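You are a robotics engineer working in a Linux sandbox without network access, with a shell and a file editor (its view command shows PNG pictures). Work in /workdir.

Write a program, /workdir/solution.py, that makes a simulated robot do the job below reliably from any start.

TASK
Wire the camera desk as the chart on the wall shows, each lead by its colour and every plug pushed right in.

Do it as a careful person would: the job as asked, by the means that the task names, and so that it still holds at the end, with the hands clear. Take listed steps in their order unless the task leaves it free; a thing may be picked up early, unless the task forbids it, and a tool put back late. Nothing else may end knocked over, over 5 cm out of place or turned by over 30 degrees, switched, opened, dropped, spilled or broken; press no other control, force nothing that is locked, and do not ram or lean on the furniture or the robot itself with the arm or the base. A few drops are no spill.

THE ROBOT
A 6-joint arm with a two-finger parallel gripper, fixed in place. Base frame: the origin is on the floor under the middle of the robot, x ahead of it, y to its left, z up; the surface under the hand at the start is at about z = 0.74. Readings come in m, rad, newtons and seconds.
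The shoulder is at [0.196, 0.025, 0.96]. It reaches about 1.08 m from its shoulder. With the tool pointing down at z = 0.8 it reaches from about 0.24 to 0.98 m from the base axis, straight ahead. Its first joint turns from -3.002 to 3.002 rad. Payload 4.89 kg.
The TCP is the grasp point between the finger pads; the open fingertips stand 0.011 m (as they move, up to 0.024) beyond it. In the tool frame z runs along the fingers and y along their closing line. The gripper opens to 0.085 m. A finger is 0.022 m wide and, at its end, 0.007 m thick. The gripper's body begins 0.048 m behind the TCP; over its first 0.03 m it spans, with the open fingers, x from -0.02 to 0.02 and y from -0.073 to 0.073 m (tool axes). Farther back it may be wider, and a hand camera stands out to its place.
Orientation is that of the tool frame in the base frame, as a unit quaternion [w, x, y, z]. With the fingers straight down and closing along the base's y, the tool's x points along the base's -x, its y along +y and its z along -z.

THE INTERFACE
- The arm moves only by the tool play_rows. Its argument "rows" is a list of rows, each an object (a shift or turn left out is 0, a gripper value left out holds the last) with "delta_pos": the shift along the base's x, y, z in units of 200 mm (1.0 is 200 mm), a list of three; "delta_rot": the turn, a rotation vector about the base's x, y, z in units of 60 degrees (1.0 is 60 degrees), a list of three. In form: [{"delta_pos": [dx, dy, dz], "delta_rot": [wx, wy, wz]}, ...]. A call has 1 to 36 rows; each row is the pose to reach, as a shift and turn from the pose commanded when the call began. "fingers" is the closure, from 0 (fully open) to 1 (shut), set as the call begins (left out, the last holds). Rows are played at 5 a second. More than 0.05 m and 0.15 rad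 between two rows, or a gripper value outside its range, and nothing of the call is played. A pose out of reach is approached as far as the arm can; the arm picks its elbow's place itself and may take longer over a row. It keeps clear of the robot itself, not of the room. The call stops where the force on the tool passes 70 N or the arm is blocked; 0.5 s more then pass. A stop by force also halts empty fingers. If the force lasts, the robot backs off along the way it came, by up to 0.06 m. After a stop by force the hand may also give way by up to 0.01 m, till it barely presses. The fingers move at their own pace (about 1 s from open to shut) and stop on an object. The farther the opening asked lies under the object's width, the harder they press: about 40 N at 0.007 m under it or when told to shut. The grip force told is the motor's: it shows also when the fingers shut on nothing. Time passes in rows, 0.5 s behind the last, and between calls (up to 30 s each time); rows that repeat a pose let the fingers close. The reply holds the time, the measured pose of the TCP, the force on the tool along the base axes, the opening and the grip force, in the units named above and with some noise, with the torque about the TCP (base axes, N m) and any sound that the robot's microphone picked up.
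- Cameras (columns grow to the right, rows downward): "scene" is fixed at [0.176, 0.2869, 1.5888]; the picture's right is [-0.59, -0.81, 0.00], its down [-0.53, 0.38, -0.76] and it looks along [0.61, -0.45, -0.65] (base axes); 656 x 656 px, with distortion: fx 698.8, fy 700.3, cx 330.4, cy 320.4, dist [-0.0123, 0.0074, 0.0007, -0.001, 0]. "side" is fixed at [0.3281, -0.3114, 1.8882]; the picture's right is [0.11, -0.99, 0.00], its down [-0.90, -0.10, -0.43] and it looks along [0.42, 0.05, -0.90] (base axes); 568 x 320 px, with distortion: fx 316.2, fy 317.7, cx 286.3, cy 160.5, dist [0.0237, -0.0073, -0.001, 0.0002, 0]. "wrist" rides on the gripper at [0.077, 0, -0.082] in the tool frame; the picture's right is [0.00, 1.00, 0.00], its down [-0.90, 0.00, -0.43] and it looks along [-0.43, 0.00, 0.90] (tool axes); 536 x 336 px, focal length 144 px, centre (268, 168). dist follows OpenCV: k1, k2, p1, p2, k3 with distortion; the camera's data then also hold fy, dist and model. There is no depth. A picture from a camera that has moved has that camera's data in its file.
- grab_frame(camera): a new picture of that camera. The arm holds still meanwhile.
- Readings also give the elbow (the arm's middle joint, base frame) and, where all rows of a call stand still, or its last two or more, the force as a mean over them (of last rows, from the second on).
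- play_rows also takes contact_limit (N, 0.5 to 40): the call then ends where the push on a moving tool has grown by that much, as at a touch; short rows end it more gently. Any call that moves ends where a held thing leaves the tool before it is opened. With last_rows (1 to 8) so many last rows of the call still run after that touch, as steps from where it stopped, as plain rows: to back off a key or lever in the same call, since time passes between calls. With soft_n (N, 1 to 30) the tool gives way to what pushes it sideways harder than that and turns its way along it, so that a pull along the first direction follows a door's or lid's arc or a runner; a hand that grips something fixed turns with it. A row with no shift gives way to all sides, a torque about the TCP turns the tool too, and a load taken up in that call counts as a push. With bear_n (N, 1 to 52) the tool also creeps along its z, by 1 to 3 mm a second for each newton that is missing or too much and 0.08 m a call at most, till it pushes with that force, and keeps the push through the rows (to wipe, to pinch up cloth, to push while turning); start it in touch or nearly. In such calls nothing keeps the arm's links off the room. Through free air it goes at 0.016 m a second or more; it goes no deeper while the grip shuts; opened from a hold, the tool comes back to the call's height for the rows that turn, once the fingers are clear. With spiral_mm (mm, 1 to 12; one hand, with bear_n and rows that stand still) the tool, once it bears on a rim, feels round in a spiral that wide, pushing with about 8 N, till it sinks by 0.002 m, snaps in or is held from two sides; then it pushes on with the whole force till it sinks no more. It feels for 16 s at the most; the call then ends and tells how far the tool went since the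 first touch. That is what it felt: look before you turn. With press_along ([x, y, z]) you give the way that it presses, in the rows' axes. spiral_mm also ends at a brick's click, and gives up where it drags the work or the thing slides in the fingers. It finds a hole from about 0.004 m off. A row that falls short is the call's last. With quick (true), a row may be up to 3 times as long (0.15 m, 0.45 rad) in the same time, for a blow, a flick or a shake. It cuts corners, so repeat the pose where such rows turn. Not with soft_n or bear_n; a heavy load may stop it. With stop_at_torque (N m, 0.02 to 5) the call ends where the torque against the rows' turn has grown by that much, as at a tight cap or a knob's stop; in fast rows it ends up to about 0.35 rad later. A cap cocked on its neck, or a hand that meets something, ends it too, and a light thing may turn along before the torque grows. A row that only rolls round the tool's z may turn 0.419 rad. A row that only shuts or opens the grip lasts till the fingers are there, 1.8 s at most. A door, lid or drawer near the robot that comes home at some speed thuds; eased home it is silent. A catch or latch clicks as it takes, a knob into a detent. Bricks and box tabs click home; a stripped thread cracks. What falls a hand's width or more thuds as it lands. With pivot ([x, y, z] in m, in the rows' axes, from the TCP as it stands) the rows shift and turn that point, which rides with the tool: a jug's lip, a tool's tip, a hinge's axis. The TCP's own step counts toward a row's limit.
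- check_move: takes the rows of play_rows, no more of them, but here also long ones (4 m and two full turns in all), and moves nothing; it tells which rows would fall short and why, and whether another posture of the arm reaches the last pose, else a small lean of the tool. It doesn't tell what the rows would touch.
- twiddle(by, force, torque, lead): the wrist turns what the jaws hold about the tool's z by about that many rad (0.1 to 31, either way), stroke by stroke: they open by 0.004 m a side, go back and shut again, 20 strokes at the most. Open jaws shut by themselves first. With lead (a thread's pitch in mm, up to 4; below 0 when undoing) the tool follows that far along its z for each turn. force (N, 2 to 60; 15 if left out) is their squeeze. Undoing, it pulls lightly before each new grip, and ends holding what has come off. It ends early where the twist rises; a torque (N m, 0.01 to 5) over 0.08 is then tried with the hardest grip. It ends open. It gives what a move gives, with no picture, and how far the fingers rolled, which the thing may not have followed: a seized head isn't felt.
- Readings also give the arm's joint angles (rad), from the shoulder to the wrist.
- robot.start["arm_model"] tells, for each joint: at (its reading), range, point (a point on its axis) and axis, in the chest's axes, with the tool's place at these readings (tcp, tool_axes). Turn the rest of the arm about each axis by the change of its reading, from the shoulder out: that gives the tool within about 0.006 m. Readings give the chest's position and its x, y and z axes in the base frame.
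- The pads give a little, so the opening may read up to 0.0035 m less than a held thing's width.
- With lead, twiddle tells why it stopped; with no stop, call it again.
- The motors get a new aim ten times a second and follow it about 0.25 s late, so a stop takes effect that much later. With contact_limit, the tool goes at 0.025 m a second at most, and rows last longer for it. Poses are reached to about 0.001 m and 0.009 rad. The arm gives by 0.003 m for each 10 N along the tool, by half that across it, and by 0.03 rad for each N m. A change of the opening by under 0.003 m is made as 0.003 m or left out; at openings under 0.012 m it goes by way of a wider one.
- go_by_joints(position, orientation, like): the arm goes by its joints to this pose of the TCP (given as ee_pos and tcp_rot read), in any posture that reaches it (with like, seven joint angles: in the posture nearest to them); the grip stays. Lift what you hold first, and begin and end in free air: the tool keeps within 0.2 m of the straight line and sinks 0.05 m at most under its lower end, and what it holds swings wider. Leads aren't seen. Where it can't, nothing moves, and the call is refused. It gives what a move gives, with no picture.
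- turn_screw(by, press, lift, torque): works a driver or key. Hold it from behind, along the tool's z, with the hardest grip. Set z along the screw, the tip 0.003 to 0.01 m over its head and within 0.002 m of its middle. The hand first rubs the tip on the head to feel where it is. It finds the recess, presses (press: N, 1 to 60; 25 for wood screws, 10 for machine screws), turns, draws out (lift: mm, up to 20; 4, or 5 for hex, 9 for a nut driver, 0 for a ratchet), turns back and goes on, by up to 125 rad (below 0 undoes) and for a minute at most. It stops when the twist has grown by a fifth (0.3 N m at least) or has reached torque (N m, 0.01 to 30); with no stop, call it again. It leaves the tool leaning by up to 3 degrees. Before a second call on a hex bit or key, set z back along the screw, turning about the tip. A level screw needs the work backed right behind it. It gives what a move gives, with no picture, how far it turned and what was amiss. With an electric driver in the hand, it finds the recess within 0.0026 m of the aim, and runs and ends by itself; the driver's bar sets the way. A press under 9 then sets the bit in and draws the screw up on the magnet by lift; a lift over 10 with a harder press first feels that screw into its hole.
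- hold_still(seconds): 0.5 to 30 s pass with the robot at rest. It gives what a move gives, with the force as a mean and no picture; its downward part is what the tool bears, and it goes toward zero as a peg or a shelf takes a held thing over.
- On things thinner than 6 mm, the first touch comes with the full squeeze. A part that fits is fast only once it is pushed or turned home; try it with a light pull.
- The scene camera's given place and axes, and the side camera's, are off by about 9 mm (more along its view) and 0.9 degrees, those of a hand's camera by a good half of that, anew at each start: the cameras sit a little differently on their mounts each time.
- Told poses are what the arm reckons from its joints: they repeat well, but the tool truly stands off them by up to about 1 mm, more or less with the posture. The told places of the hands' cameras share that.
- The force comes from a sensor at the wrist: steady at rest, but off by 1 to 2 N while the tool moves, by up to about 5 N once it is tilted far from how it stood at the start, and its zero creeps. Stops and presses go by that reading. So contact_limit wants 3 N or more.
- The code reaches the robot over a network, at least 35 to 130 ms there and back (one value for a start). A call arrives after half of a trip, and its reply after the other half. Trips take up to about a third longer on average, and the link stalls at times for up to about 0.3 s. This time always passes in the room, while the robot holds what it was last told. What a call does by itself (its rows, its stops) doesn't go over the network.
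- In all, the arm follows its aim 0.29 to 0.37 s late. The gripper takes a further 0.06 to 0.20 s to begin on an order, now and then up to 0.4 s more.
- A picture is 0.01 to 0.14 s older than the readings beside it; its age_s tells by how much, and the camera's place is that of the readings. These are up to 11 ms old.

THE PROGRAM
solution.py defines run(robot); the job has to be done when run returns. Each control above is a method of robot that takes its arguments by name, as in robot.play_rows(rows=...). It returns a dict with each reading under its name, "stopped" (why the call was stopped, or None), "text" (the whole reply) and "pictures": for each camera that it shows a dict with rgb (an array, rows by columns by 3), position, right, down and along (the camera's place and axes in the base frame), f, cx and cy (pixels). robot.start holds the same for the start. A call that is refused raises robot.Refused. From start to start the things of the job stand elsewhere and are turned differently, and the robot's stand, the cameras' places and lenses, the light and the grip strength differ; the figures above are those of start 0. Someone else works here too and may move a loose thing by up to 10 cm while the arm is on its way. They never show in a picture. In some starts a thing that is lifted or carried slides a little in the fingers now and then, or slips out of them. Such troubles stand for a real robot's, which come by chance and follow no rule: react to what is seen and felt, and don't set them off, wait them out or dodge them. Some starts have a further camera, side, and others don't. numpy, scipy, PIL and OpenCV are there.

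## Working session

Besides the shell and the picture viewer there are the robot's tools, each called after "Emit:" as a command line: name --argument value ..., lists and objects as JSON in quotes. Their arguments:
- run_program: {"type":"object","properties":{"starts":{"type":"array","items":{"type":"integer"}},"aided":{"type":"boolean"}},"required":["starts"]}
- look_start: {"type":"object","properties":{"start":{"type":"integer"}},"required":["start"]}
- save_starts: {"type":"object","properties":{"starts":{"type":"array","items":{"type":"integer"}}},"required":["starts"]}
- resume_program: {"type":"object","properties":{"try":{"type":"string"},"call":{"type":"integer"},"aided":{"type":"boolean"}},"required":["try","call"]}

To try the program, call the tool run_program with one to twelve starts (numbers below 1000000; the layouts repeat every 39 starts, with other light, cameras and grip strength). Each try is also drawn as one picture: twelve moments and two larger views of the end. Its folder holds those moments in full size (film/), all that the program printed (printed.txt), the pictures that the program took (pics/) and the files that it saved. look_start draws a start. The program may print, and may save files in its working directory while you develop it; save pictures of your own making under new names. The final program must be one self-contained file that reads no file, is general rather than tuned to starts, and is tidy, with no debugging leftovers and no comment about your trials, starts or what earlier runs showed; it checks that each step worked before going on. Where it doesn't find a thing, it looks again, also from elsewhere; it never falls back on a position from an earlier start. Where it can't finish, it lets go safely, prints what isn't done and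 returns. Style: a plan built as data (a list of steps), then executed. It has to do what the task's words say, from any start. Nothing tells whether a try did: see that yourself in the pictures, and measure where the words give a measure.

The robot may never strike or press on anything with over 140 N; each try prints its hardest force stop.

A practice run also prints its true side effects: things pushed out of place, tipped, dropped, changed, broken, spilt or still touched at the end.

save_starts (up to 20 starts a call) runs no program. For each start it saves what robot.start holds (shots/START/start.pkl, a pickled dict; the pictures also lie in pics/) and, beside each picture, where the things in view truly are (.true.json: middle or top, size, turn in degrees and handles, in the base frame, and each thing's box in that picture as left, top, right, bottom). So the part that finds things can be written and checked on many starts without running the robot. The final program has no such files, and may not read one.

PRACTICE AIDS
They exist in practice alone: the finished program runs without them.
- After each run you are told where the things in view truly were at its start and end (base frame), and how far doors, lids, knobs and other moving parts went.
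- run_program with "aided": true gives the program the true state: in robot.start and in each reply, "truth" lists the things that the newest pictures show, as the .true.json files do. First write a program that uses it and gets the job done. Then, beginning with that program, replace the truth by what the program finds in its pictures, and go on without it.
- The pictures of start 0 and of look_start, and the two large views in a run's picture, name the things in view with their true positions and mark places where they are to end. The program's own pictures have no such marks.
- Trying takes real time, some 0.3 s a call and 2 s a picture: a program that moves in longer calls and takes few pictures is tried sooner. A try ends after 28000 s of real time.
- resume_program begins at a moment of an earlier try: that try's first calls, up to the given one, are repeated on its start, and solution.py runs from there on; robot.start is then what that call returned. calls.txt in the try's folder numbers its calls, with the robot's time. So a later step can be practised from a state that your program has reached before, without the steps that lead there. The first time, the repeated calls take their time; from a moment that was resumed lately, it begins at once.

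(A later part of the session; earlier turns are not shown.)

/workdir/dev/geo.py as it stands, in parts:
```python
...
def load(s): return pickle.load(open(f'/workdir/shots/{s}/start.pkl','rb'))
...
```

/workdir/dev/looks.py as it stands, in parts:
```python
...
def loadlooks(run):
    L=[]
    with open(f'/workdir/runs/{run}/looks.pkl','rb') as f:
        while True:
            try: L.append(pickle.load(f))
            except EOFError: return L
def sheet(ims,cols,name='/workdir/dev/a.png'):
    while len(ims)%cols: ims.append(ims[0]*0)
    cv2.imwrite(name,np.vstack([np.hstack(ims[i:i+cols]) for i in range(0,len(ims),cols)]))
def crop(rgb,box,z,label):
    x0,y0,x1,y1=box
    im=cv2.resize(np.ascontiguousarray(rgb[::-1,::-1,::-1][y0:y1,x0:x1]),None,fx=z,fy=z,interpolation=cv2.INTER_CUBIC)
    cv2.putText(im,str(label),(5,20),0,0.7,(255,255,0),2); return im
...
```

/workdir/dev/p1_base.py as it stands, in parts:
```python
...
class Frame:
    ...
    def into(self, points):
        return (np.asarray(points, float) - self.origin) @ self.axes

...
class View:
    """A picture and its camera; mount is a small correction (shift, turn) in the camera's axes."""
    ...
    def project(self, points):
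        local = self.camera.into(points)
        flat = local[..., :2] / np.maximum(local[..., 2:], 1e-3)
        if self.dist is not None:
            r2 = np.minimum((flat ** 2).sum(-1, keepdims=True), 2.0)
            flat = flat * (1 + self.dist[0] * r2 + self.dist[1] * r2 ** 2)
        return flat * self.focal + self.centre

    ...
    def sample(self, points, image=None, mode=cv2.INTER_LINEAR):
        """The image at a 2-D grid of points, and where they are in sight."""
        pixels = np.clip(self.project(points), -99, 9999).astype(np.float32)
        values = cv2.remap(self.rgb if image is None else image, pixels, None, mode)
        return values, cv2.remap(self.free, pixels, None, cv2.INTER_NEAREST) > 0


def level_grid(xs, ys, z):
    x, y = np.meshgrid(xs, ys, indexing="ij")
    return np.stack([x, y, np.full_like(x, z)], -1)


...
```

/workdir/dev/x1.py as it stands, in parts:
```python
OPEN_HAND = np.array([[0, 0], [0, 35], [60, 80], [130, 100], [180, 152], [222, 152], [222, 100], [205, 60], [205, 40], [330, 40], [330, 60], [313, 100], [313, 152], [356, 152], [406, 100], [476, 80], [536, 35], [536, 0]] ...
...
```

```bash
cd /workdir; cat dev/p2_survey.py; cat dev/p4_arm.py; cat dev/dbg.py; cat dev/x1.py; cat dev/x2.py; cat dev/looks.py; cat dev/geo.py
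```

```text
def port_pattern(width, height, step):
    """A port's plate with its rimmed opening, as it looks on the panel."""
    fine = step / 5
    y = (np.arange(5 * 81) - 202) * fine
    z = (np.arange(5 * 57) - 142) * fine
    y, z = np.meshgrid(abs(y), abs(z))
    outside = np.hypot(y, z) - width / 2 if width == height else np.maximum(y - width / 2, z - height / 2)
    shade = np.where((y < 0.016) & (z < 0.012), 1.35, 1.0)
    shade[outside < 0.0008] = 1.75
    shade[outside < 0] = 0.75
    return cv2.resize(shade.astype(np.float32), (81, 57), interpolation=cv2.INTER_AREA)


def peak_offset(low, middle, high):
    return 0.5 * (low - high) / min(low - 2 * middle + high, -1e-9)


def match_port(view, units, name, place, search):
    """The pixel at which a port lies, looked for within search (m) of its place, or None."""
    step = 0.0005
    margin = int(search / step)
    y, z = np.meshgrid(-step * np.arange(-40 - margin, 41 + margin), -step * np.arange(-28 - margin, 29 + margin))
    grid = units.out(place + np.stack([np.zeros_like(y), y, z], -1))
    probes = view.project(units.out(place + [[0, 0, 0], [0, 0.001, 0], [0, 0, 0.001]]))
    scales = np.linalg.svd((probes[1:] - probes[0]).T, compute_uv=False)
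    patch, seen = view.sample(grid, view.rgb.mean(2, dtype=np.float32), cv2.INTER_CUBIC)
    if scales[1] < 0.45 or not seen[margin:-margin, margin:-margin].all():
        return None
    blur = np.clip(0.6 / np.linalg.norm(probes[1:] - probes[0], axis=1) / 0.5, 0.5, 4)
    pattern = cv2.GaussianBlur(port_pattern(*PORTS[name][1:], step), (0, 0), blur[0], sigmaY=blur[1])
    patch, pattern = (image - cv2.GaussianBlur(image, (0, 0), 8) for image in (np.minimum(patch, 1.8 * np.median(patch)), pattern))
    score = cv2.matchTemplate(patch, pattern, cv2.TM_CCOEFF_NORMED)
    i, j = np.unravel_index(score.argmax(), score.shape)
    if score[i, j] < 0.6 or min(i, j) == 0 or max(i, j) == 2 * margin:
        return None
    shift = np.array([0, j + peak_offset(*score[i, j - 1:j + 2]) - margin, i + peak_offset(*score[i - 1:i + 2, j]) - margin])
    return view.project(units.out(place - step * shift))


def fit_ports(views, rough):
    """Fit the hand camera's mount, the frame of the units and each port's place to several views."""
    names = list(PORTS)
    nominal = np.array([[0.0, PORTS[name][0], PORT_Z] for name in names])
    spread = np.r_[[0.006] * 3, [0.012] * 3, 0.02, 0.02, 0.004, 0.03, np.tile([0.0003, 0.0005, 0.0003], len(names))]

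    def unpack(x):
        x = x * spread
        for view in views:
            view.set_mount(x[:6])
        return x[:6], rough.carry(Frame(x[6:9], turn_z(x[9]))), nominal + x[10:].reshape(-1, 3)

    def errors(x):
        _, units, places = unpack(x)
        points = units.out(places)
        misses = [(view.project(points[found]) - pixels).ravel() / noise for view, found, pixels in sightings]
        return np.concatenate([np.sign(m) * np.sqrt(4 * np.log1p(m * m / 4)) for m in misses] + [x])

    x = np.zeros(len(spread))
    for search, noise in ((0.022, 2.0), (0.008, 0.5), (0.003, 0.15), (0.002, 0.15)):
        _, units, places = unpack(x)
        sightings = []
        for view in views:
            pixels = [match_port(view, units, name, place, search) for name, place in zip(names, places)]
            found = [k for k, pixel in enumerate(pixels) if pixel is not None]
            if found:
                sightings.append((view, found, np.array([pixels[k] for k in found])))
        if len(sightings) < 5:
            raise Trouble("too few ports in sight")
        x = least_squares(errors, x, max_nfev=30).x
    mount, units, places = unpack(x)
    counts = np.zeros(len(names), int)
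    for view, found, pixels in sightings:
        counts[found] += np.linalg.norm(view.project(units.out(places[found])) - pixels, axis=1) < 0.6
    DEBUG('fit', mount=mount, units=units, places=places, nominal=nominal, counts=counts, sightings=sightings)
    if counts.min() < 2:
        raise Trouble(f"the port {names[counts.argmin()]} was not seen")
    return mount, units, dict(zip(names, units.out(places)))


# ---------------------------------------------------------------- the arm

def tool_frame(reply):
    w, x, y, z = reply["tcp_rot"]
    return Frame(np.array(reply["ee_pos"], float), Rotation.from_quat([x, y, z, w]).as_matrix())


class Linkage:
    """The arm's joints, to tell whether a pose is within easy reach."""

    def __init__(self, start):
        model = start["arm_model"]
        self.rest, self.points, self.axes = (np.array(model[key]) for key in ("at", "point", "axis"))
        self.chest = Frame(np.array(start["chest position"]), np.array(start["chest axes"]).T)
        self.tool = Frame(np.array(model["tcp"]), np.array(model["tool_axes"]).T)

    def reaches(self, pose, bend=0.4):
        """Whether the tool gets there with the elbow still bent by that much."""
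        angles = self.rest.copy()
        for _ in range(40):
            link, points, axes = self.chest, [], []
            for point, axis, angle in zip(self.points, self.axes, angles - self.rest):
                points.append(link.out(point))
                axes.append(link.axes @ axis)
                swing = turn(axis * angle)
                link = link.carry(Frame(point - swing @ point, swing))
            tool = link.carry(self.tool)
            miss = np.r_[pose.origin - tool.origin, rotvec(pose.axes @ tool.axes.T)]
            if np.linalg.norm(miss) < 1e-4:
                return bend < angles[3] < 2.7
            jacobian = np.c_[np.cross(axes, tool.origin - np.array(points)), axes].T
            change = jacobian.T @ np.linalg.solve(jacobian @ jacobian.T + 1e-4 * np.eye(6), miss)
            angles += change * min(1.0, 0.3 / abs(change).max())
        return False


class Arm:
    """Straight moves to given poses, and the pictures of the hand camera."""

    def __init__(self, robot):
        self.robot = robot
        self.reply = robot.start
        self.aim = tool_frame(robot.start)
        self.mount = np.zeros(6)
        self.reaches = Linkage(robot.start).reaches

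    @property
    def tool(self):
        return tool_frame(self.reply)

    @property
    def gap(self):
        return self.reply["finger_gap"]

    def rows_to(self, goals, step, rest):
        rows, last = [], self.aim
        for goal in goals:
            shift, swing = goal.origin - last.origin, rotvec(goal.axes @ last.axes.T)
            count = int(max(np.ceil(np.linalg.norm(shift) / step), np.ceil(np.linalg.norm(swing) / 0.12), 1))
            rows += [Frame(last.origin + shift * k / count, turn(swing * k / count) @ last.axes) for k in range(1, count + 1)]
            last = goal
        return rows + [last] * rest

    def play(self, poses, **options):
        rows = [{"delta_pos": ((pose.origin - self.aim.origin) / 0.2).tolist(),
                 "delta_rot": (rotvec(pose.axes @ self.aim.axes.T) / (np.pi / 3)).tolist()} for pose in poses]
        self.reply = self.robot.play_rows(rows=rows, **options)
        DEBUG('play', arm=self, goal=poses[-1], options=options)
        yielded = self.reply["stopped"] or "bear_n" in options
        self.aim = self.tool if yielded else poses[-1]
        return self.reply["stopped"]

    def move(self, *goals, step=0.04, rest=1, gap=None, **options):
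        """Go through the goals in turn; tells why the arm stopped short, if it did."""
        if gap is not None:
            options["fingers"] = float(np.clip(1 - gap / 0.0855, 0, 1))
        poses = self.rows_to(goals, step, rest)
        for first in range(0, len(poses), 36):
            stopped = self.play(poses[first:first + 36], **options)
            if stopped:
                return stopped
        return None

    def grip(self, gap):
        self.move(self.aim, gap=gap, rest=0)

    def look(self):
        reply = self.robot.grab_frame(camera="wrist")
        DEBUG('look', arm=self, reply=reply)
        return View(reply["pictures"]["wrist"], self.mount)


_DBG = open('debug.txt', 'w')
_KNOWN = ('clock', 'ee_pos', 'tcp_rot', 'ft_force', 'wrist_torque', 'finger_gap', 'finger_force', 'joint angles', 'elbow', 'chest position', 'chest axes', "joints allow a turn about the tool's z of")
_LOOKS = []
def SAY(*a):
    np.set_printoptions(suppress=True, linewidth=200)
    print(*a, file=_DBG, flush=True)
def DEBUG(kind, **k):
    if kind == 'fit':
        SAY('mount', (k['mount'] * 1000).round(2), 'units', k['units'].origin.round(4), np.degrees(k['units'].heading).round(2), k['counts'])
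        SAY(((k['places'] - k['nominal']) * 1000).round(2).T)
        SAY(' '.join(f"{len(f)}:{np.abs(v.project(k['units'].out(k['places'][f])) - px).mean():.2f}" for v, f, px in k['sightings']))
    elif kind == 'play':
        a = k['arm']; r = a.reply
        o = {x: (np.round(y, 3).tolist()) for x, y in k['options'].items() if x != 'press_along'}
        SAY(f"  t{r['clock']} at", a.tool.origin.round(4), 'err', ((a.tool.origin - k['goal'].origin) * 1000).round(1), (rotvec(a.tool.axes @ k['goal'].axes.T) * 1000).round(0), 'F', r['ft_force'], 'T', r['wrist_torque'], 'gap', r['finger_gap'], r['finger_force'], o or '',
              [l.replace("the force on the tool changed by as much as was asked; the commanded pose now lies on the row's line, as far along as the tool got", 'TOUCH') for l in r['text'].split('\n') if l.split(':')[0] not in _KNOWN] or '')
    elif kind == 'look':
        import pickle
        a = k['arm']
        rec = dict(picture=k['reply']['pictures']['wrist'], truth=k['reply'].get('truth'), tool=(a.tool.origin, a.tool.axes), gap=a.gap, mount=a.mount, clock=a.reply['clock'])
        with open('looks.pkl', 'ab') as f: pickle.dump(rec, f)
        _LOOKS.append(rec['truth']); SAY('  look', len(_LOOKS) - 1)
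    else:
        SAY(kind, *[f'{a}={np.round(b, 4).tolist() if isinstance(b, (np.ndarray, float)) else b}' for a, b in k.items()])


OPEN_HAND = np.array([[0, 0], [0, 35], [60, 80], [130, 100], [180, 152], [222, 152], [222, 100], [205, 60], [205, 40], [330, 40], [330, 60], [313, 100], [313, 152], [356, 152], [406, 100], [476, 80], [536, 35], [536, 0]])
SURVEY = [(-0.07, 0.20, 0.14, 30, 30), (-0.09, 0.26, 0.20, 0, 12), (-0.05, 0.26, 0.11, 0, 35), (-0.08, 0.12, 0.13, -35, 35), (-0.05, 0.10, 0.11, 0, 35), (-0.07, -0.02, 0.10, 0, 48), (-0.05, -0.10, 0.11, 0, 35),
          (-0.08, -0.10, 0.13, 30, 35), (-0.09, -0.12, 0.20, 0, 12), (-0.06, -0.23, 0.11, 0, 38), (-0.07, -0.35, 0.11, 0, 42), (-0.08, -0.25, 0.13, -35, 35)]
def survey(robot):
    arm = Arm(robot)
    units, score = max((find_units(View(p)) for c, p in robot.start['pictures'].items() if c != 'wrist'), key=lambda a: a[1])
    def pose(x, y, z, h, l): return Frame(units.out([x, y, z]), tool_axes(units.heading + np.radians(h), np.radians(l)))
    arm.move(pose(-0.25, 0, 0.27, 0, 20))
    units, score = find_units(arm.look()); SAY(units.origin, units.heading, score)
    views = []
    for s in SURVEY:
        arm.move(pose(*s)); v = arm.look(); cv2.fillPoly(v.free, [[535, 335] - OPEN_HAND], 0); views.append(v)
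    arm.mount, units, ports = fit_ports(views, units)
    return arm, units, ports
def run(robot):
    arm, units, ports = survey(robot)
    import pickle; pickle.dump((units.origin, units.axes, ports, arm.mount), open('rack.pkl', 'wb'))
    zig = [(-0.19, 0.22, 14), (-0.30, 0.24, 16), (-0.15, 0.24, 6), (-0.25, 0.22, 18)]
    for k, y in enumerate(np.arange(-0.42, 0.41, 0.09)):
        x, z, lean = zig[k % 4]
        R = tool_axes(units.heading, np.radians(lean))
        p = Frame(units.out([x, y, z]) - R @ [0.077, 0, -0.082], R)
        while not arm.reaches(p, 0.3): p.origin[:2] *= 0.98
        arm.move(p); arm.look()
import pickle,cv2,numpy as np,sys,glob
def loadlooks(run):
    L=[]
    with open(f'/workdir/runs/{run}/looks.pkl','rb') as f:
        while True:
            try: L.append(pickle.load(f))
            except EOFError: return L
def sheet(ims,cols,name='/workdir/dev/a.png'):
    while len(ims)%cols: ims.append(ims[0]*0)
    cv2.imwrite(name,np.vstack([np.hstack(ims[i:i+cols]) for i in range(0,len(ims),cols)]))
def crop(rgb,box,z,label):
    x0,y0,x1,y1=box
    im=cv2.resize(np.ascontiguousarray(rgb[::-1,::-1,::-1][y0:y1,x0:x1]),None,fx=z,fy=z,interpolation=cv2.INTER_CUBIC)
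    cv2.putText(im,str(label),(5,20),0,0.7,(255,255,0),2); return im
if __name__=='__main__':
    L=loadlooks(sys.argv[1]); mode=sys.argv[2]; idx=[int(a) for a in sys.argv[3:]]
    box,z,cols={'c':((208,70,328,190),3,5),'m':((148,50,388,230),2,3),'f':((0,0,536,336),1,3)}[mode]
    sheet([crop(L[i]['picture']['rgb'],box,z,i) for i in idx],cols)
import numpy as np,cv2,pickle
def load(s): return pickle.load(open(f'/workdir/shots/{s}/start.pkl','rb'))
def Rof(p): 
    R=np.array([p['right'],p['down'],p['along']],float).T
    u,_,vt=np.linalg.svd(R); return u@vt
def K(p): return np.array([[p['f'],0,p['cx']],[0,p.get('fy',p['f']),p['cy']],[0,0,1.]])
def ray(p,uv):
    n=cv2.undistortPoints(np.array(uv,float).reshape(-1,1,2),K(p),np.array(p.get('dist',np.zeros(5)),float)).reshape(-1,2)
    return np.c_[n,np.ones(len(n))]@Rof(p).T
def onz(p,uv,z):
    r=ray(p,uv);c=np.array(p['position']);return c+r*((z-c[2])/r[:,2])[:,None]
def proj(p,X):
    X=(np.array(X,float).reshape(-1,3)-p['position'])@Rof(p)
    return cv2.projectPoints(X,np.zeros(3),np.zeros(3),K(p),np.array(p.get('dist',np.zeros(5)),float))[0].reshape(-1,2)
```

```bash
cd /workdir/dev; python3 looks.py 007_start2 f 0 13 14 15 16 17 18 19 20 21 22 3; python3 - <<'E'
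from looks import *
L=loadlooks('007_start2')
for t in L[17]['truth']: print(t)
print({k:v for k,v in L[17]['picture'].items() if k!='rgb'})
E
```

```text
{'name': 'red lead', 'centre': [0.63, -0.074, 0.743], 'corners': [[0.724, -0.078, 0.747], [0.697, -0.008, 0.747], [0.572, -0.057, 0.742], [0.592, -0.124, 0.742]], 'top_z': 0.747}
{'name': 'red plug', 'centre': [0.719, 0.0, 0.747], 'size': [0.021, 0.014, 0.051], 'yaw': -69.0, 'tilt': 90, 'foot_top_z': [0.74, 0.754]}
{'name': 'red plug', 'centre': [0.746, -0.07, 0.747], 'size': [0.021, 0.014, 0.051], 'yaw': -69.0, 'tilt': 90, 'foot_top_z': [0.74, 0.754]}
{'name': 'blue lead', 'centre': [0.618, -0.204, 0.745], 'corners': [[0.709, -0.212, 0.749], [0.689, -0.138, 0.747], [0.564, -0.173, 0.743], [0.582, -0.256, 0.742]], 'top_z': 0.749}
{'name': 'blue plug', 'centre': [0.711, -0.13, 0.747], 'size': [0.021, 0.014, 0.051], 'yaw': -70.0, 'tilt': 90, 'foot_top_z': [0.74, 0.754]}
{'name': 'blue plug', 'centre': [0.731, -0.204, 0.748], 'size': [0.021, 0.014, 0.051], 'yaw': -70.0, 'tilt': 86, 'foot_top_z': [0.739, 0.757]}
{'name': 'yellow lead', 'centre': [0.646, -0.305, 0.744], 'corners': [[0.734, -0.344, 0.747], [0.729, -0.268, 0.747], [0.591, -0.272, 0.748], [0.59, -0.34, 0.743]], 'top_z': 0.748}
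{'name': 'yellow plug', 'centre': [0.753, -0.269, 0.747], 'size': [0.021, 0.014, 0.051], 'yaw': -91.0, 'tilt': 90, 'foot_top_z': [0.74, 0.754]}
{'name': 'yellow plug', 'centre': [0.758, -0.345, 0.747], 'size': [0.021, 0.014, 0.051], 'yaw': -92.0, 'tilt': 90, 'foot_top_z': [0.74, 0.754]}
{'name': 'green lead', 'centre': [0.625, -0.349, 0.746], 'corners': [[0.711, -0.383, 0.747], [0.712, -0.31, 0.747], [0.565, -0.32, 0.75], [0.577, -0.385, 0.744]], 'top_z': 0.75}
{'name': 'green plug', 'centre': [0.746, -0.308, 0.747], 'size': [0.014, 0.014, 0.072], 'yaw': -87.0, 'tilt': 90, 'foot_top_z': [0.739, 0.755]}
{'name': 'green plug', 'centre': [0.745, -0.383, 0.747], 'size': [0.014, 0.014, 0.072], 'yaw': -89.0, 'tilt': 90, 'foot_top_z': [0.74, 0.754]}
{'name': 'purple lead', 'centre': [0.603, -0.54, 0.743], 'corners': [[0.697, -0.542, 0.747], [0.568, -0.488, 0.742], [0.537, -0.548, 0.742], [0.665, -0.61, 0.747]], 'top_z': 0.747}
{'name': 'purple plug', 'centre': [0.718, -0.552, 0.747], 'size': [0.021, 0.014, 0.051], 'yaw': -115.0, 'tilt': 90, 'foot_top_z': [0.74, 0.754]}
{'name': 'purple plug', 'centre': [0.687, -0.62, 0.747], 'size': [0.021, 0.014, 0.051], 'yaw': -115.0, 'tilt': 90, 'foot_top_z': [0.74, 0.754]}
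{'position': array([ 0.6516, -0.3294,  0.9605]), 'right': array([0.0035, 1.    , 0.0011]), 'down': array([ 0.7715, -0.0034,  0.6363]), 'along': array([ 0.6363, -0.0014, -0.7715]), 'f': 144.1, 'cx': 268.0, 'cy': 168.0, 'age_s': 0.053}
```

View /workdir/dev/a.png

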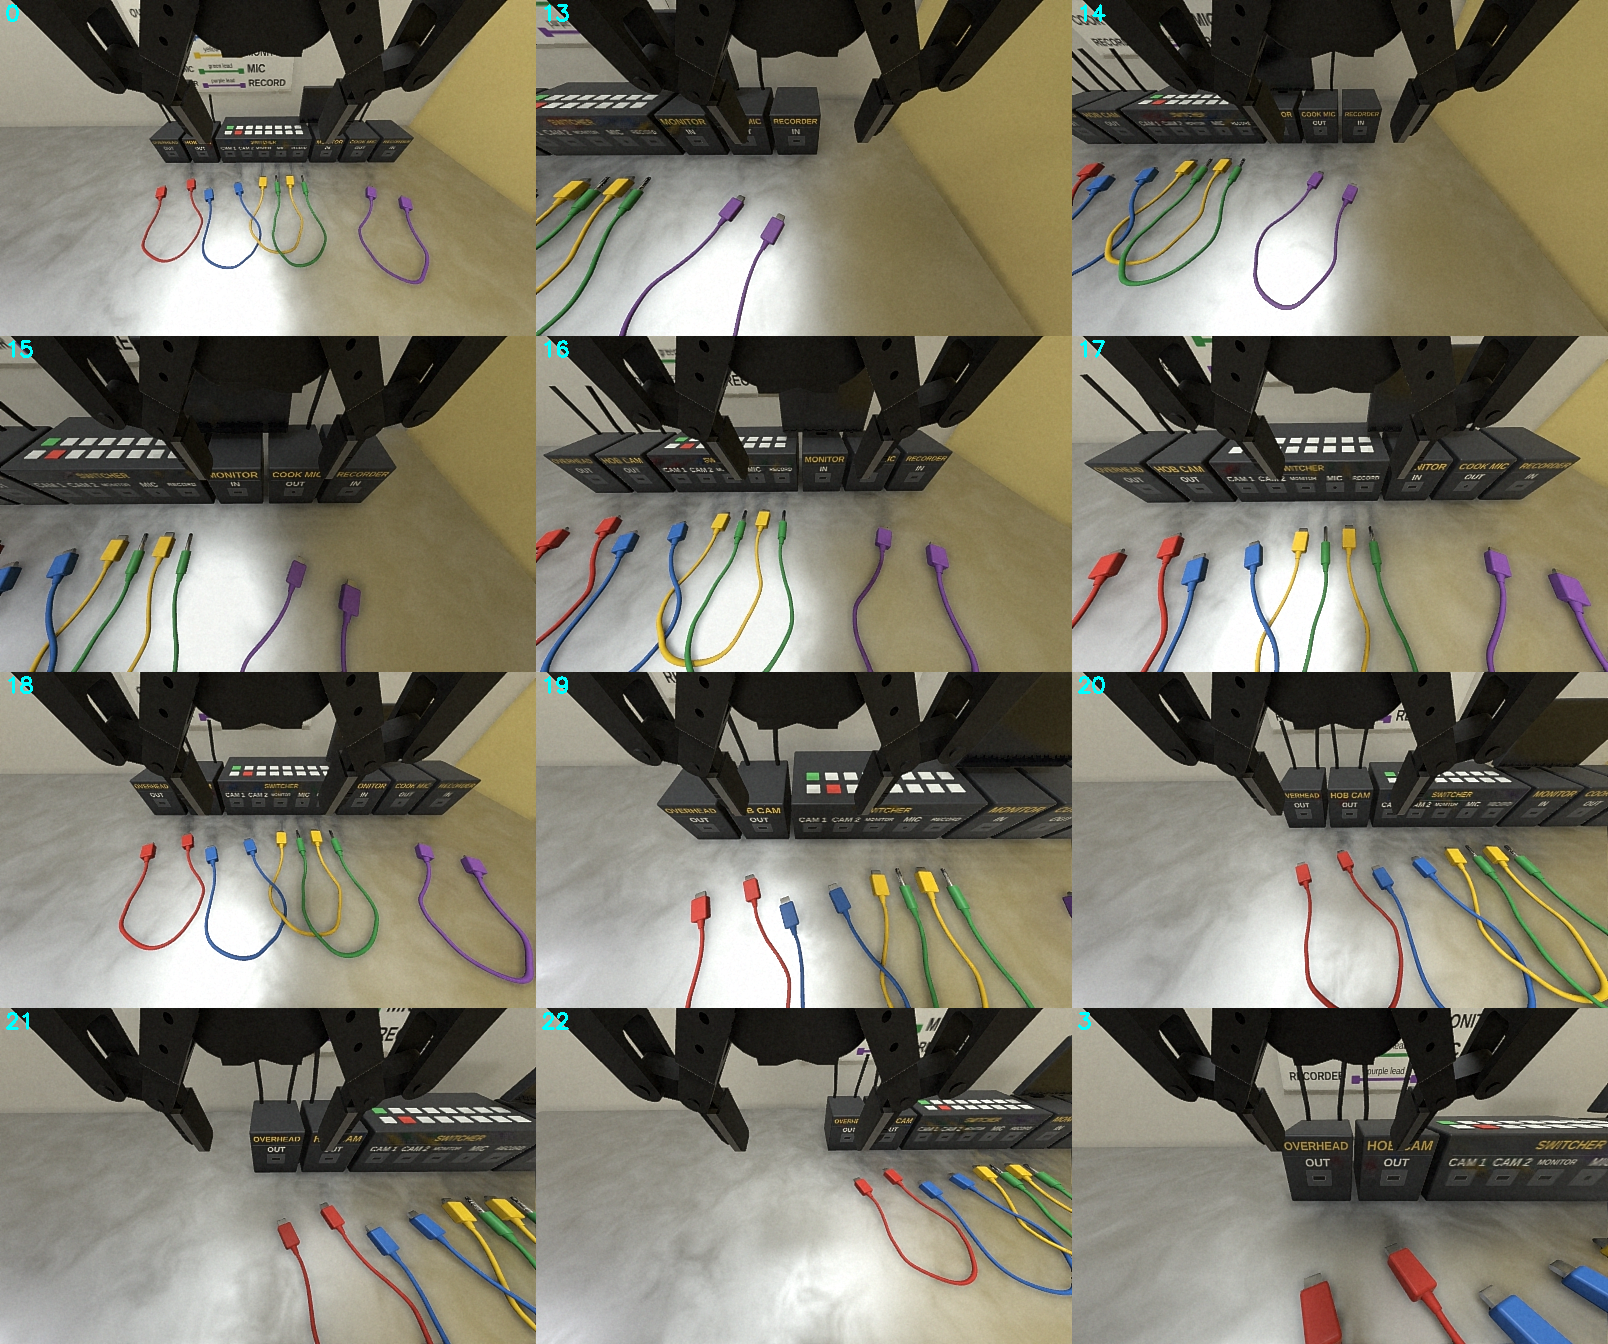

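View /workdir/start0/pics/000_scene.png

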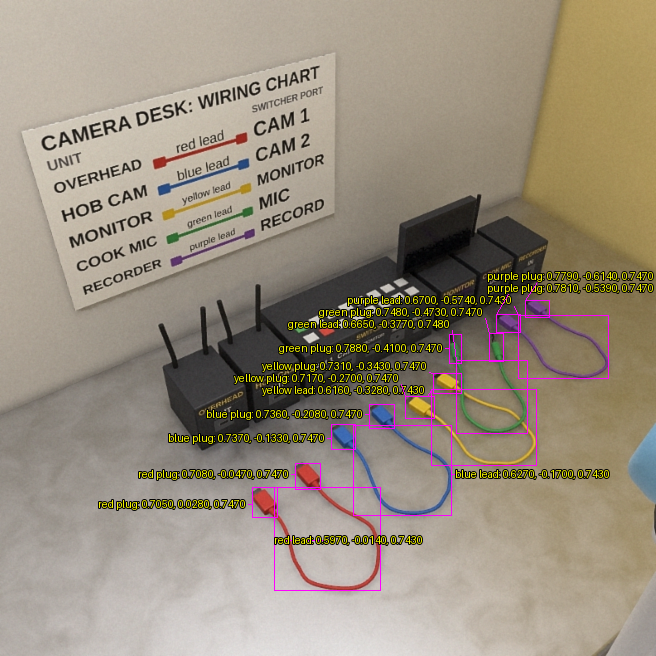

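```bash
cd /workdir/dev; cat > t3.py <<'E'
import sys; exec(open('p1_base.py').read())
from looks import *
np.set_printoptions(suppress=True,linewidth=200,precision=2)
for s in (2,7,8,11,22,26,27,30):
    run=f'007_start{s}'; L=loadlooks(run); o,a,ports,mount=pickle.load(open(f'../runs/{run}/rack.pkl','rb')); U=Frame(o,a)
    cols={}
    for l in L[13:]:
        v=View(l['picture'],mount)
        for t in l['truth']:
            if 'plug' in t['name']:
                h=np.radians(t['yaw']+90); c=np.array(t['centre'])-np.array([np.cos(h),np.sin(h),0])*(t['size'][2]-0.042)/2
                if np.linalg.norm(c-v.camera.origin)>0.3: continue
                p=v.project(c).round().astype(int)
                if 0<=p[0]<536 and 0<=p[1]<336: cols.setdefault(t['name'],[]).append(v.rgb[p[1],p[0]])
    out=[]
    for k in ('red','blue','yellow','green','purple'):
        c=np.array(cols[k+' plug'],np.uint8); hsv=cv2.cvtColor(c[None].astype(np.float32)/255,cv2.COLOR_RGB2HSV)[0]
        h=(hsv[:,0]+40)%360-40
        out.append(f"{k[0]} h{np.percentile(h,10):.0f}..{np.percentile(h,90):.0f} s{np.percentile(hsv[:,1],10):.2f}..{np.percentile(hsv[:,1],90):.2f} v{np.median(hsv[:,2]):.2f}")
    v=View(L[20]['picture'],mount); w=v.sample(U.out(level_grid(np.arange(-.3,-.05,.005),np.arange(.33,.45,.005),0)))[0].reshape(-1,3)
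    v=View(L[13]['picture'],mount); w2=v.sample(U.out(level_grid(np.arange(-.2,-.05,.005),np.arange(-.56,-.5,.005),0)))[0].reshape(-1,3)
    print(s,' | '.join(out),'desk',np.median(w,0),np.median(w2,0))
ims=[]
for s in (7,8,11,22,26,27,30):
    L=loadlooks(f'007_start{s}'); ims.append(crop(L[16]['picture']['rgb'],(0,100,536,336),1,s)); 
sheet(ims,3)
E
python3 t3.py
```

```text
2 r h4..6 s0.63..0.71 v0.76 | b h215..218 s0.57..0.65 v0.76 | y h46..48 s0.72..0.79 v0.87 | g h120..125 s0.45..0.51 v0.55 | p h278..288 s0.40..0.47 v0.52 desk [170.5 171.  164. ] [120. 109.  73.]
7 r h-3..77 s0.40..0.73 v0.55 | b h216..219 s0.59..0.66 v0.59 | y h43..45 s0.78..0.83 v0.77 | g h119..121 s0.41..0.46 v0.48 | p h286..293 s0.34..0.47 v0.43 desk [153. 146. 139.] [124. 107.  73.]
8 r h3..3 s0.70..0.75 v0.66 | b h218..219 s0.61..0.66 v0.63 | y h45..46 s0.79..0.81 v0.77 | g h123..126 s0.44..0.51 v0.46 | p h276..283 s0.40..0.51 v0.47 desk [165. 160. 160.] [124. 110.  80.]
11 r h3..5 s0.68..0.75 v0.72 | b h217..218 s0.65..0.65 v0.49 | y h45..46 s0.74..0.82 v0.81 | g h120..124 s0.46..0.52 v0.48 | p h281..288 s0.42..0.48 v0.53 desk [158. 154. 149.] [131. 115.  79.]
22 r h3..5 s0.63..0.72 v0.74 | b h217..218 s0.63..0.68 v0.67 | y h44..44 s0.73..0.82 v0.83 | g h117..119 s0.45..0.51 v0.44 | p h284..292 s0.45..0.47 v0.47 desk [189. 180. 174.] [126. 109.  75.]
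26 r h2..3 s0.69..0.75 v0.74 | b h217..220 s0.62..0.67 v0.68 | y h42..44 s0.73..0.80 v0.81 | g h117..123 s0.39..0.46 v0.51 | p h282..292 s0.44..0.52 v0.46 desk [187. 176. 174.] [126. 107.  75.]
27 r h2..4 s0.66..0.71 v0.69 | b h218..218 s0.60..0.70 v0.72 | y h46..47 s0.69..0.78 v0.80 | g h127..130 s0.47..0.53 v0.48 | p h274..279 s0.47..0.50 v0.54 desk [188. 189. 192.] [134. 123.  88.]
30 r h3..4 s0.60..0.70 v0.68 | b h218..219 s0.62..0.66 v0.53 | y h44..45 s0.73..0.80 v0.80 | g h119..125 s0.42..0.51 v0.44 | p h280..285 s0.48..0.53 v0.44 desk [172. 168. 165.] [110.  97.  67.]
```

View /workdir/dev/a.png

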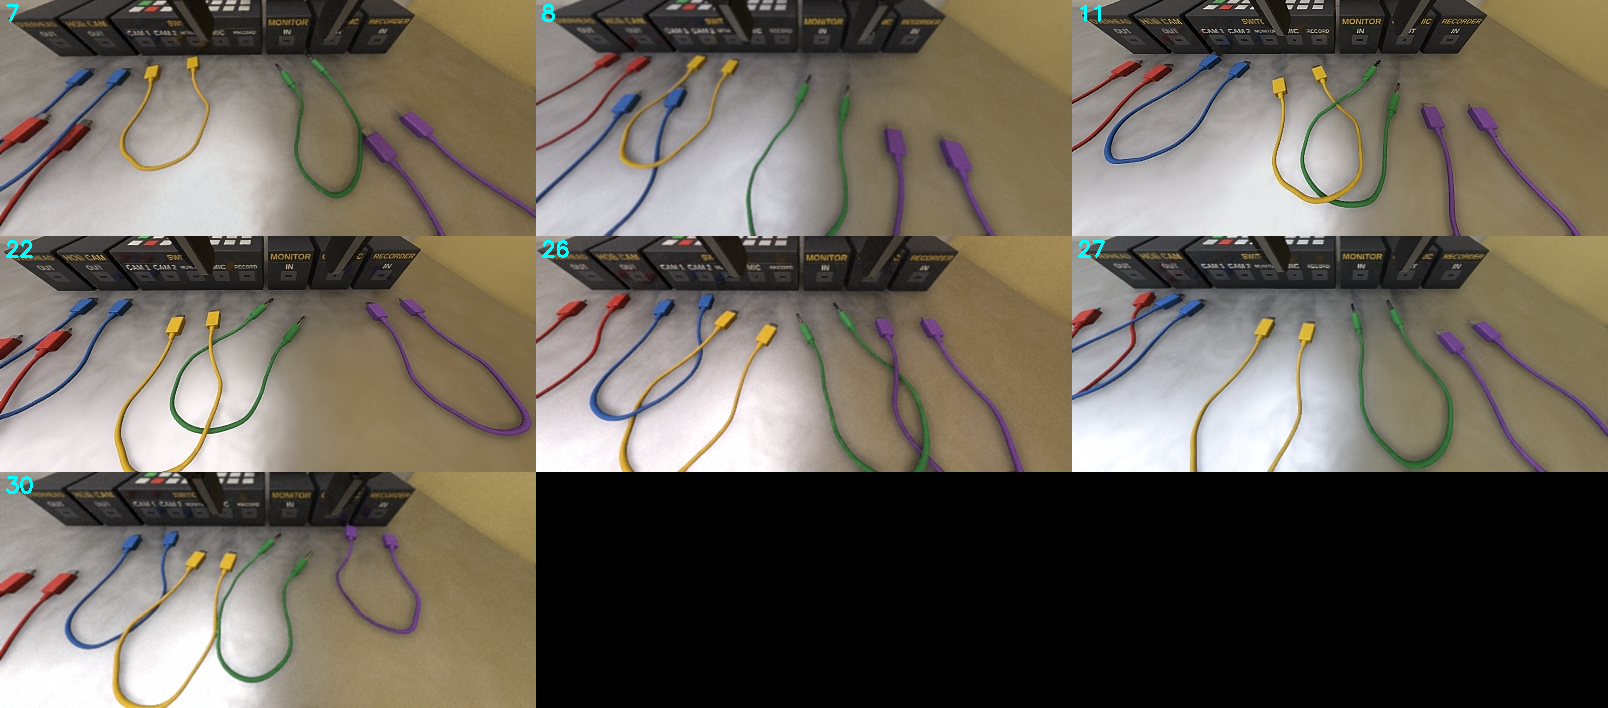

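```bash
cd /workdir/dev; cat > p3_leads.py <<'E'


# ---------------------------------------------------------------- seeing the leads

# The colours of the leads as the cameras see them, in their order round the colour wheel.
COLOURS = {"red": (190, 65, 58), "yellow": (210, 170, 45), "green": (66, 122, 66),
           "blue": (60, 100, 170), "purple": (108, 68, 125)}


def colour_shares(rgb):
    """How much of each lead's colour the pixels hold: 1 for the colour itself, 0 for any grey."""
    paints = np.array(list(COLOURS.values()), np.float32)
    tints = -np.diff(paints, axis=1)
    tint = -np.diff(rgb.astype(np.float32), axis=-1)
    shares = np.zeros((len(paints),) + rgb.shape[:-1], np.float32)
    for k in range(len(paints)):
        pair = tint @ np.linalg.inv(tints[[k - 1, k]])
        between = (pair >= 0).all(-1)
        shares[k - 1] += pair[..., 0] * between
        shares[k] += pair[..., 1] * between
    return shares


def lead_maps(view):
    """Per colour, how surely each pixel shows that lead; the desk's own yellowish tint is taken off."""
    rgb = cv2.GaussianBlur(view.rgb.astype(np.float32), (0, 0), 0.5)
    shares = colour_shares(rgb)
    bright = rgb.max(-1)
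    full = np.array([max(paint) for paint in COLOURS.values()], np.float32)
    maps = shares * (full[:, None, None] + 15) / (bright + 15)
    yellow = list(COLOURS).index("yellow")
    plain = ((np.delete(maps, yellow, 0).max(0) < 0.25) & (maps[yellow] < 0.65) & (bright > 60)).astype(np.float32)
    plain = cv2.erode(plain, np.ones((3, 3)))
    tint = cv2.GaussianBlur(maps[yellow] * plain, (0, 0), 6) / (cv2.GaussianBlur(plain, (0, 0), 6) + 1e-3)
    maps[yellow] = np.maximum(maps[yellow] - tint, 0) / (1 - tint)
    return shares, maps
E
cat > t4.py <<'E'
import sys,time; exec(open('p1_base.py').read()); exec(open('p3_leads.py').read())
from looks import *
ims=[]
P=np.array(list(COLOURS.values()))[:,::-1]
for run,i in (('007_start8',16),('007_start26',16),('007_start7',18),('005_start0',60),('005_start0',71),('005_start0',103)):
    l=loadlooks(run)[i]; v=View(l['picture'],l['mount']); t=time.time(); sh,m=lead_maps(v); print(time.time()-t)
    k=m.argmax(0); s=m.max(0)
    im=(P[k]*np.where(s>0.4,1.2,np.where(s>0.25,0.5,0))[...,None]).clip(0,255).astype(np.uint8)
    ims+= [crop(v.rgb,(68,60,468,336),1,i),crop(im[...,::-1],(68,60,468,336),1,'')]
sheet(ims,4)
E
python3 t4.py
```

```text
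0.036779165267944336
0.03160691261291504
0.029164552688598633
0.029285192489624023
0.028499603271484375
0.027924299240112305
```

View /workdir/dev/a.png

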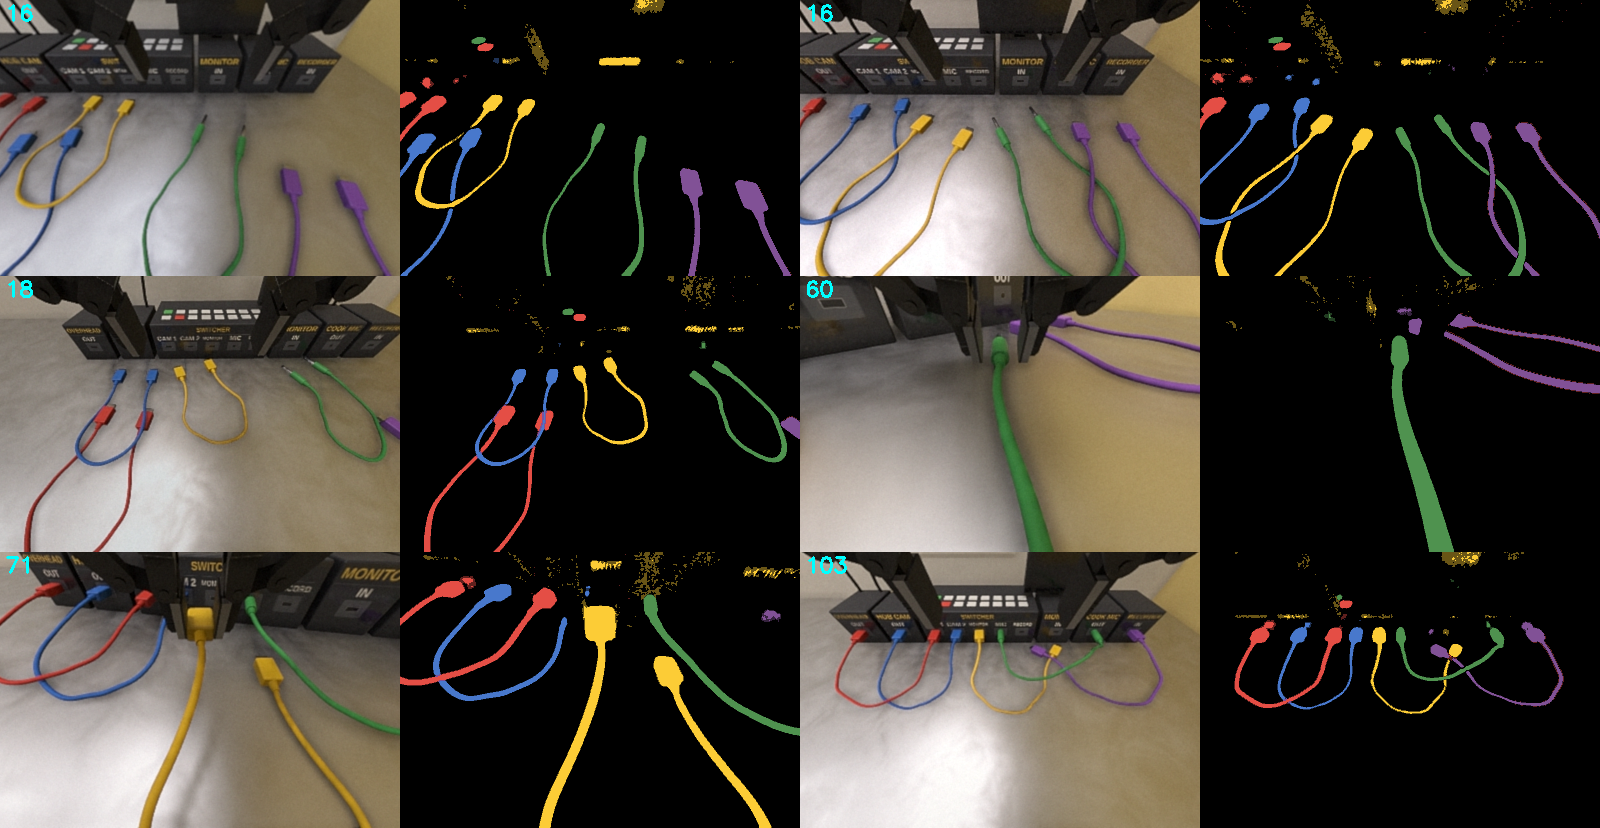

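```bash
cd /workdir/dev; cat > t5.py <<'E'
import sys,time; exec(open('p1_base.py').read()); exec(open('p3_leads.py').read())
from looks import *
exec(open('x1.py').read())
P=np.array(list(COLOURS.values()))[:,::-1]
def hull(views,U,step=0.0025):
    xs=np.arange(-0.36,-0.001,step); ys=np.arange(-0.55,0.45,step); zs=np.arange(0.00125,0.06,step)
    G=np.stack(np.meshgrid(xs,ys,zs,indexing='ij'),-1); W=U.out(G).reshape(len(xs),-1,3)
    votes=np.zeros((5,)+W.shape[:2],np.int8); bare=np.zeros(W.shape[:2],np.int8); seen_n=bare.copy()
    for v in views:
        sh,m=lead_maps(v)
        lab=np.where(m.max(0)>0.3,m.argmax(0)+1,0).astype(np.uint8)
        val,seen=v.sample(W,lab,cv2.INTER_NEAREST)
        seen&=np.linalg.norm(W-v.camera.origin,axis=-1)<0.40
        for k in range(5): votes[k]+=(val==k+1)&seen
        bare+=(val==0)&seen; seen_n+=seen
    best=votes.max(0); ok=(bare<=0)&(best>=2)&(best*2>=seen_n)
    return np.where(ok,votes.argmax(0)+1,0).reshape(G.shape[:3]),G
ims=[]
for s in (7,8,26,27):
    run=f'007_start{s}'; L=loadlooks(run); o,a,ports,mount=pickle.load(open(f'../runs/{run}/rack.pkl','rb')); U=Frame(o,a)
    views=[View(l['picture'],mount) for l in L[13:]]
    for v in views: cv2.fillPoly(v.free, [[535, 335] - OPEN_HAND], 0)
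    t=time.time(); H,G=hull(views,U); print(time.time()-t)
    occ=H>0; top=(occ*np.arange(1,H.shape[2]+1)).argmax(2); lab=np.take_along_axis(H,top[...,None],2)[...,0]
    im=np.where(lab[...,None]>0,P[lab-1],30).astype(np.uint8)
    hm=cv2.applyColorMap((top*10).astype(np.uint8),cv2.COLORMAP_JET); hm[lab==0]=0
    ims+=[cv2.resize(x[::-1,::-1],None,fx=2,fy=2,interpolation=0) for x in (im,hm)]
sheet(ims,2)
E
python3 t5.py
```

```text
1.4973926544189453
1.3278074264526367
1.301363468170166
1.3209192752838135
```

View /workdir/dev/a.png

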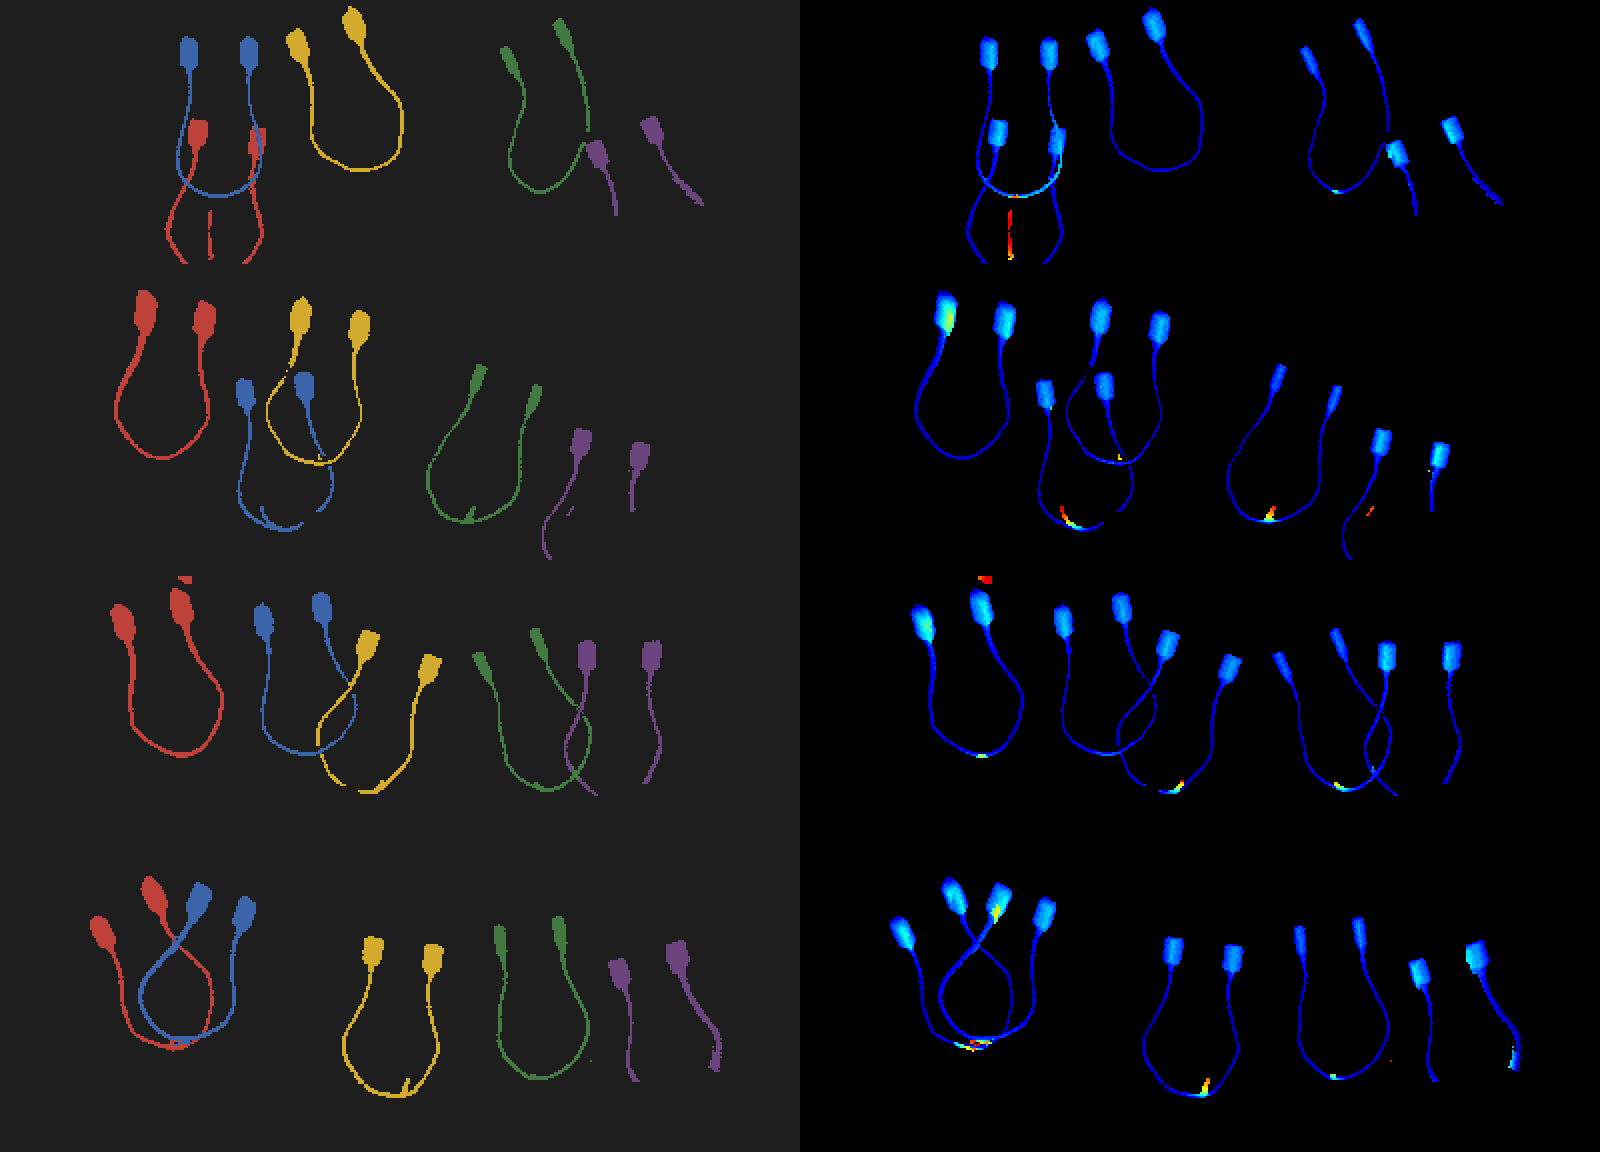

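```bash
cd /workdir/dev; cat > t6.py <<'E'
import sys,time; exec(open('p1_base.py').read()); exec(open('p3_leads.py').read())
from looks import *
ims=[];cands=[]
for s in (2,11,22,27,30):
    run=f'007_start{s}'; L=loadlooks(run); o,a,ports,mount=pickle.load(open(f'../runs/{run}/rack.pkl','rb'))
    for l in L[1:13]:
        v=View(l['picture'],mount)
        for t in l['truth']:
            if 'plug' in t['name']:
                c=np.array(t['centre']); p=v.project(c); d=v.camera.into(c)[2]
                if 60<p[0]<476 and 50<p[1]<170 and d>0.05: cands.append((d,t,v,p))
cands.sort(key=lambda c:c[0])
sel=[c for c in cands if 'green' in c[1]['name']][:4]+[c for c in cands if 'green' not in c[1]['name']][:4]
for d,t,v,p in sel:
    q=np.array([535,335])-p; x,y=int(q[0])-50,int(q[1])-50
    ims.append(crop(v.rgb,(x,y,x+100,y+100),4,f'{d:.3f}'))
sheet(ims,4)
E
python3 t6.py
```

```text
(no output)
```

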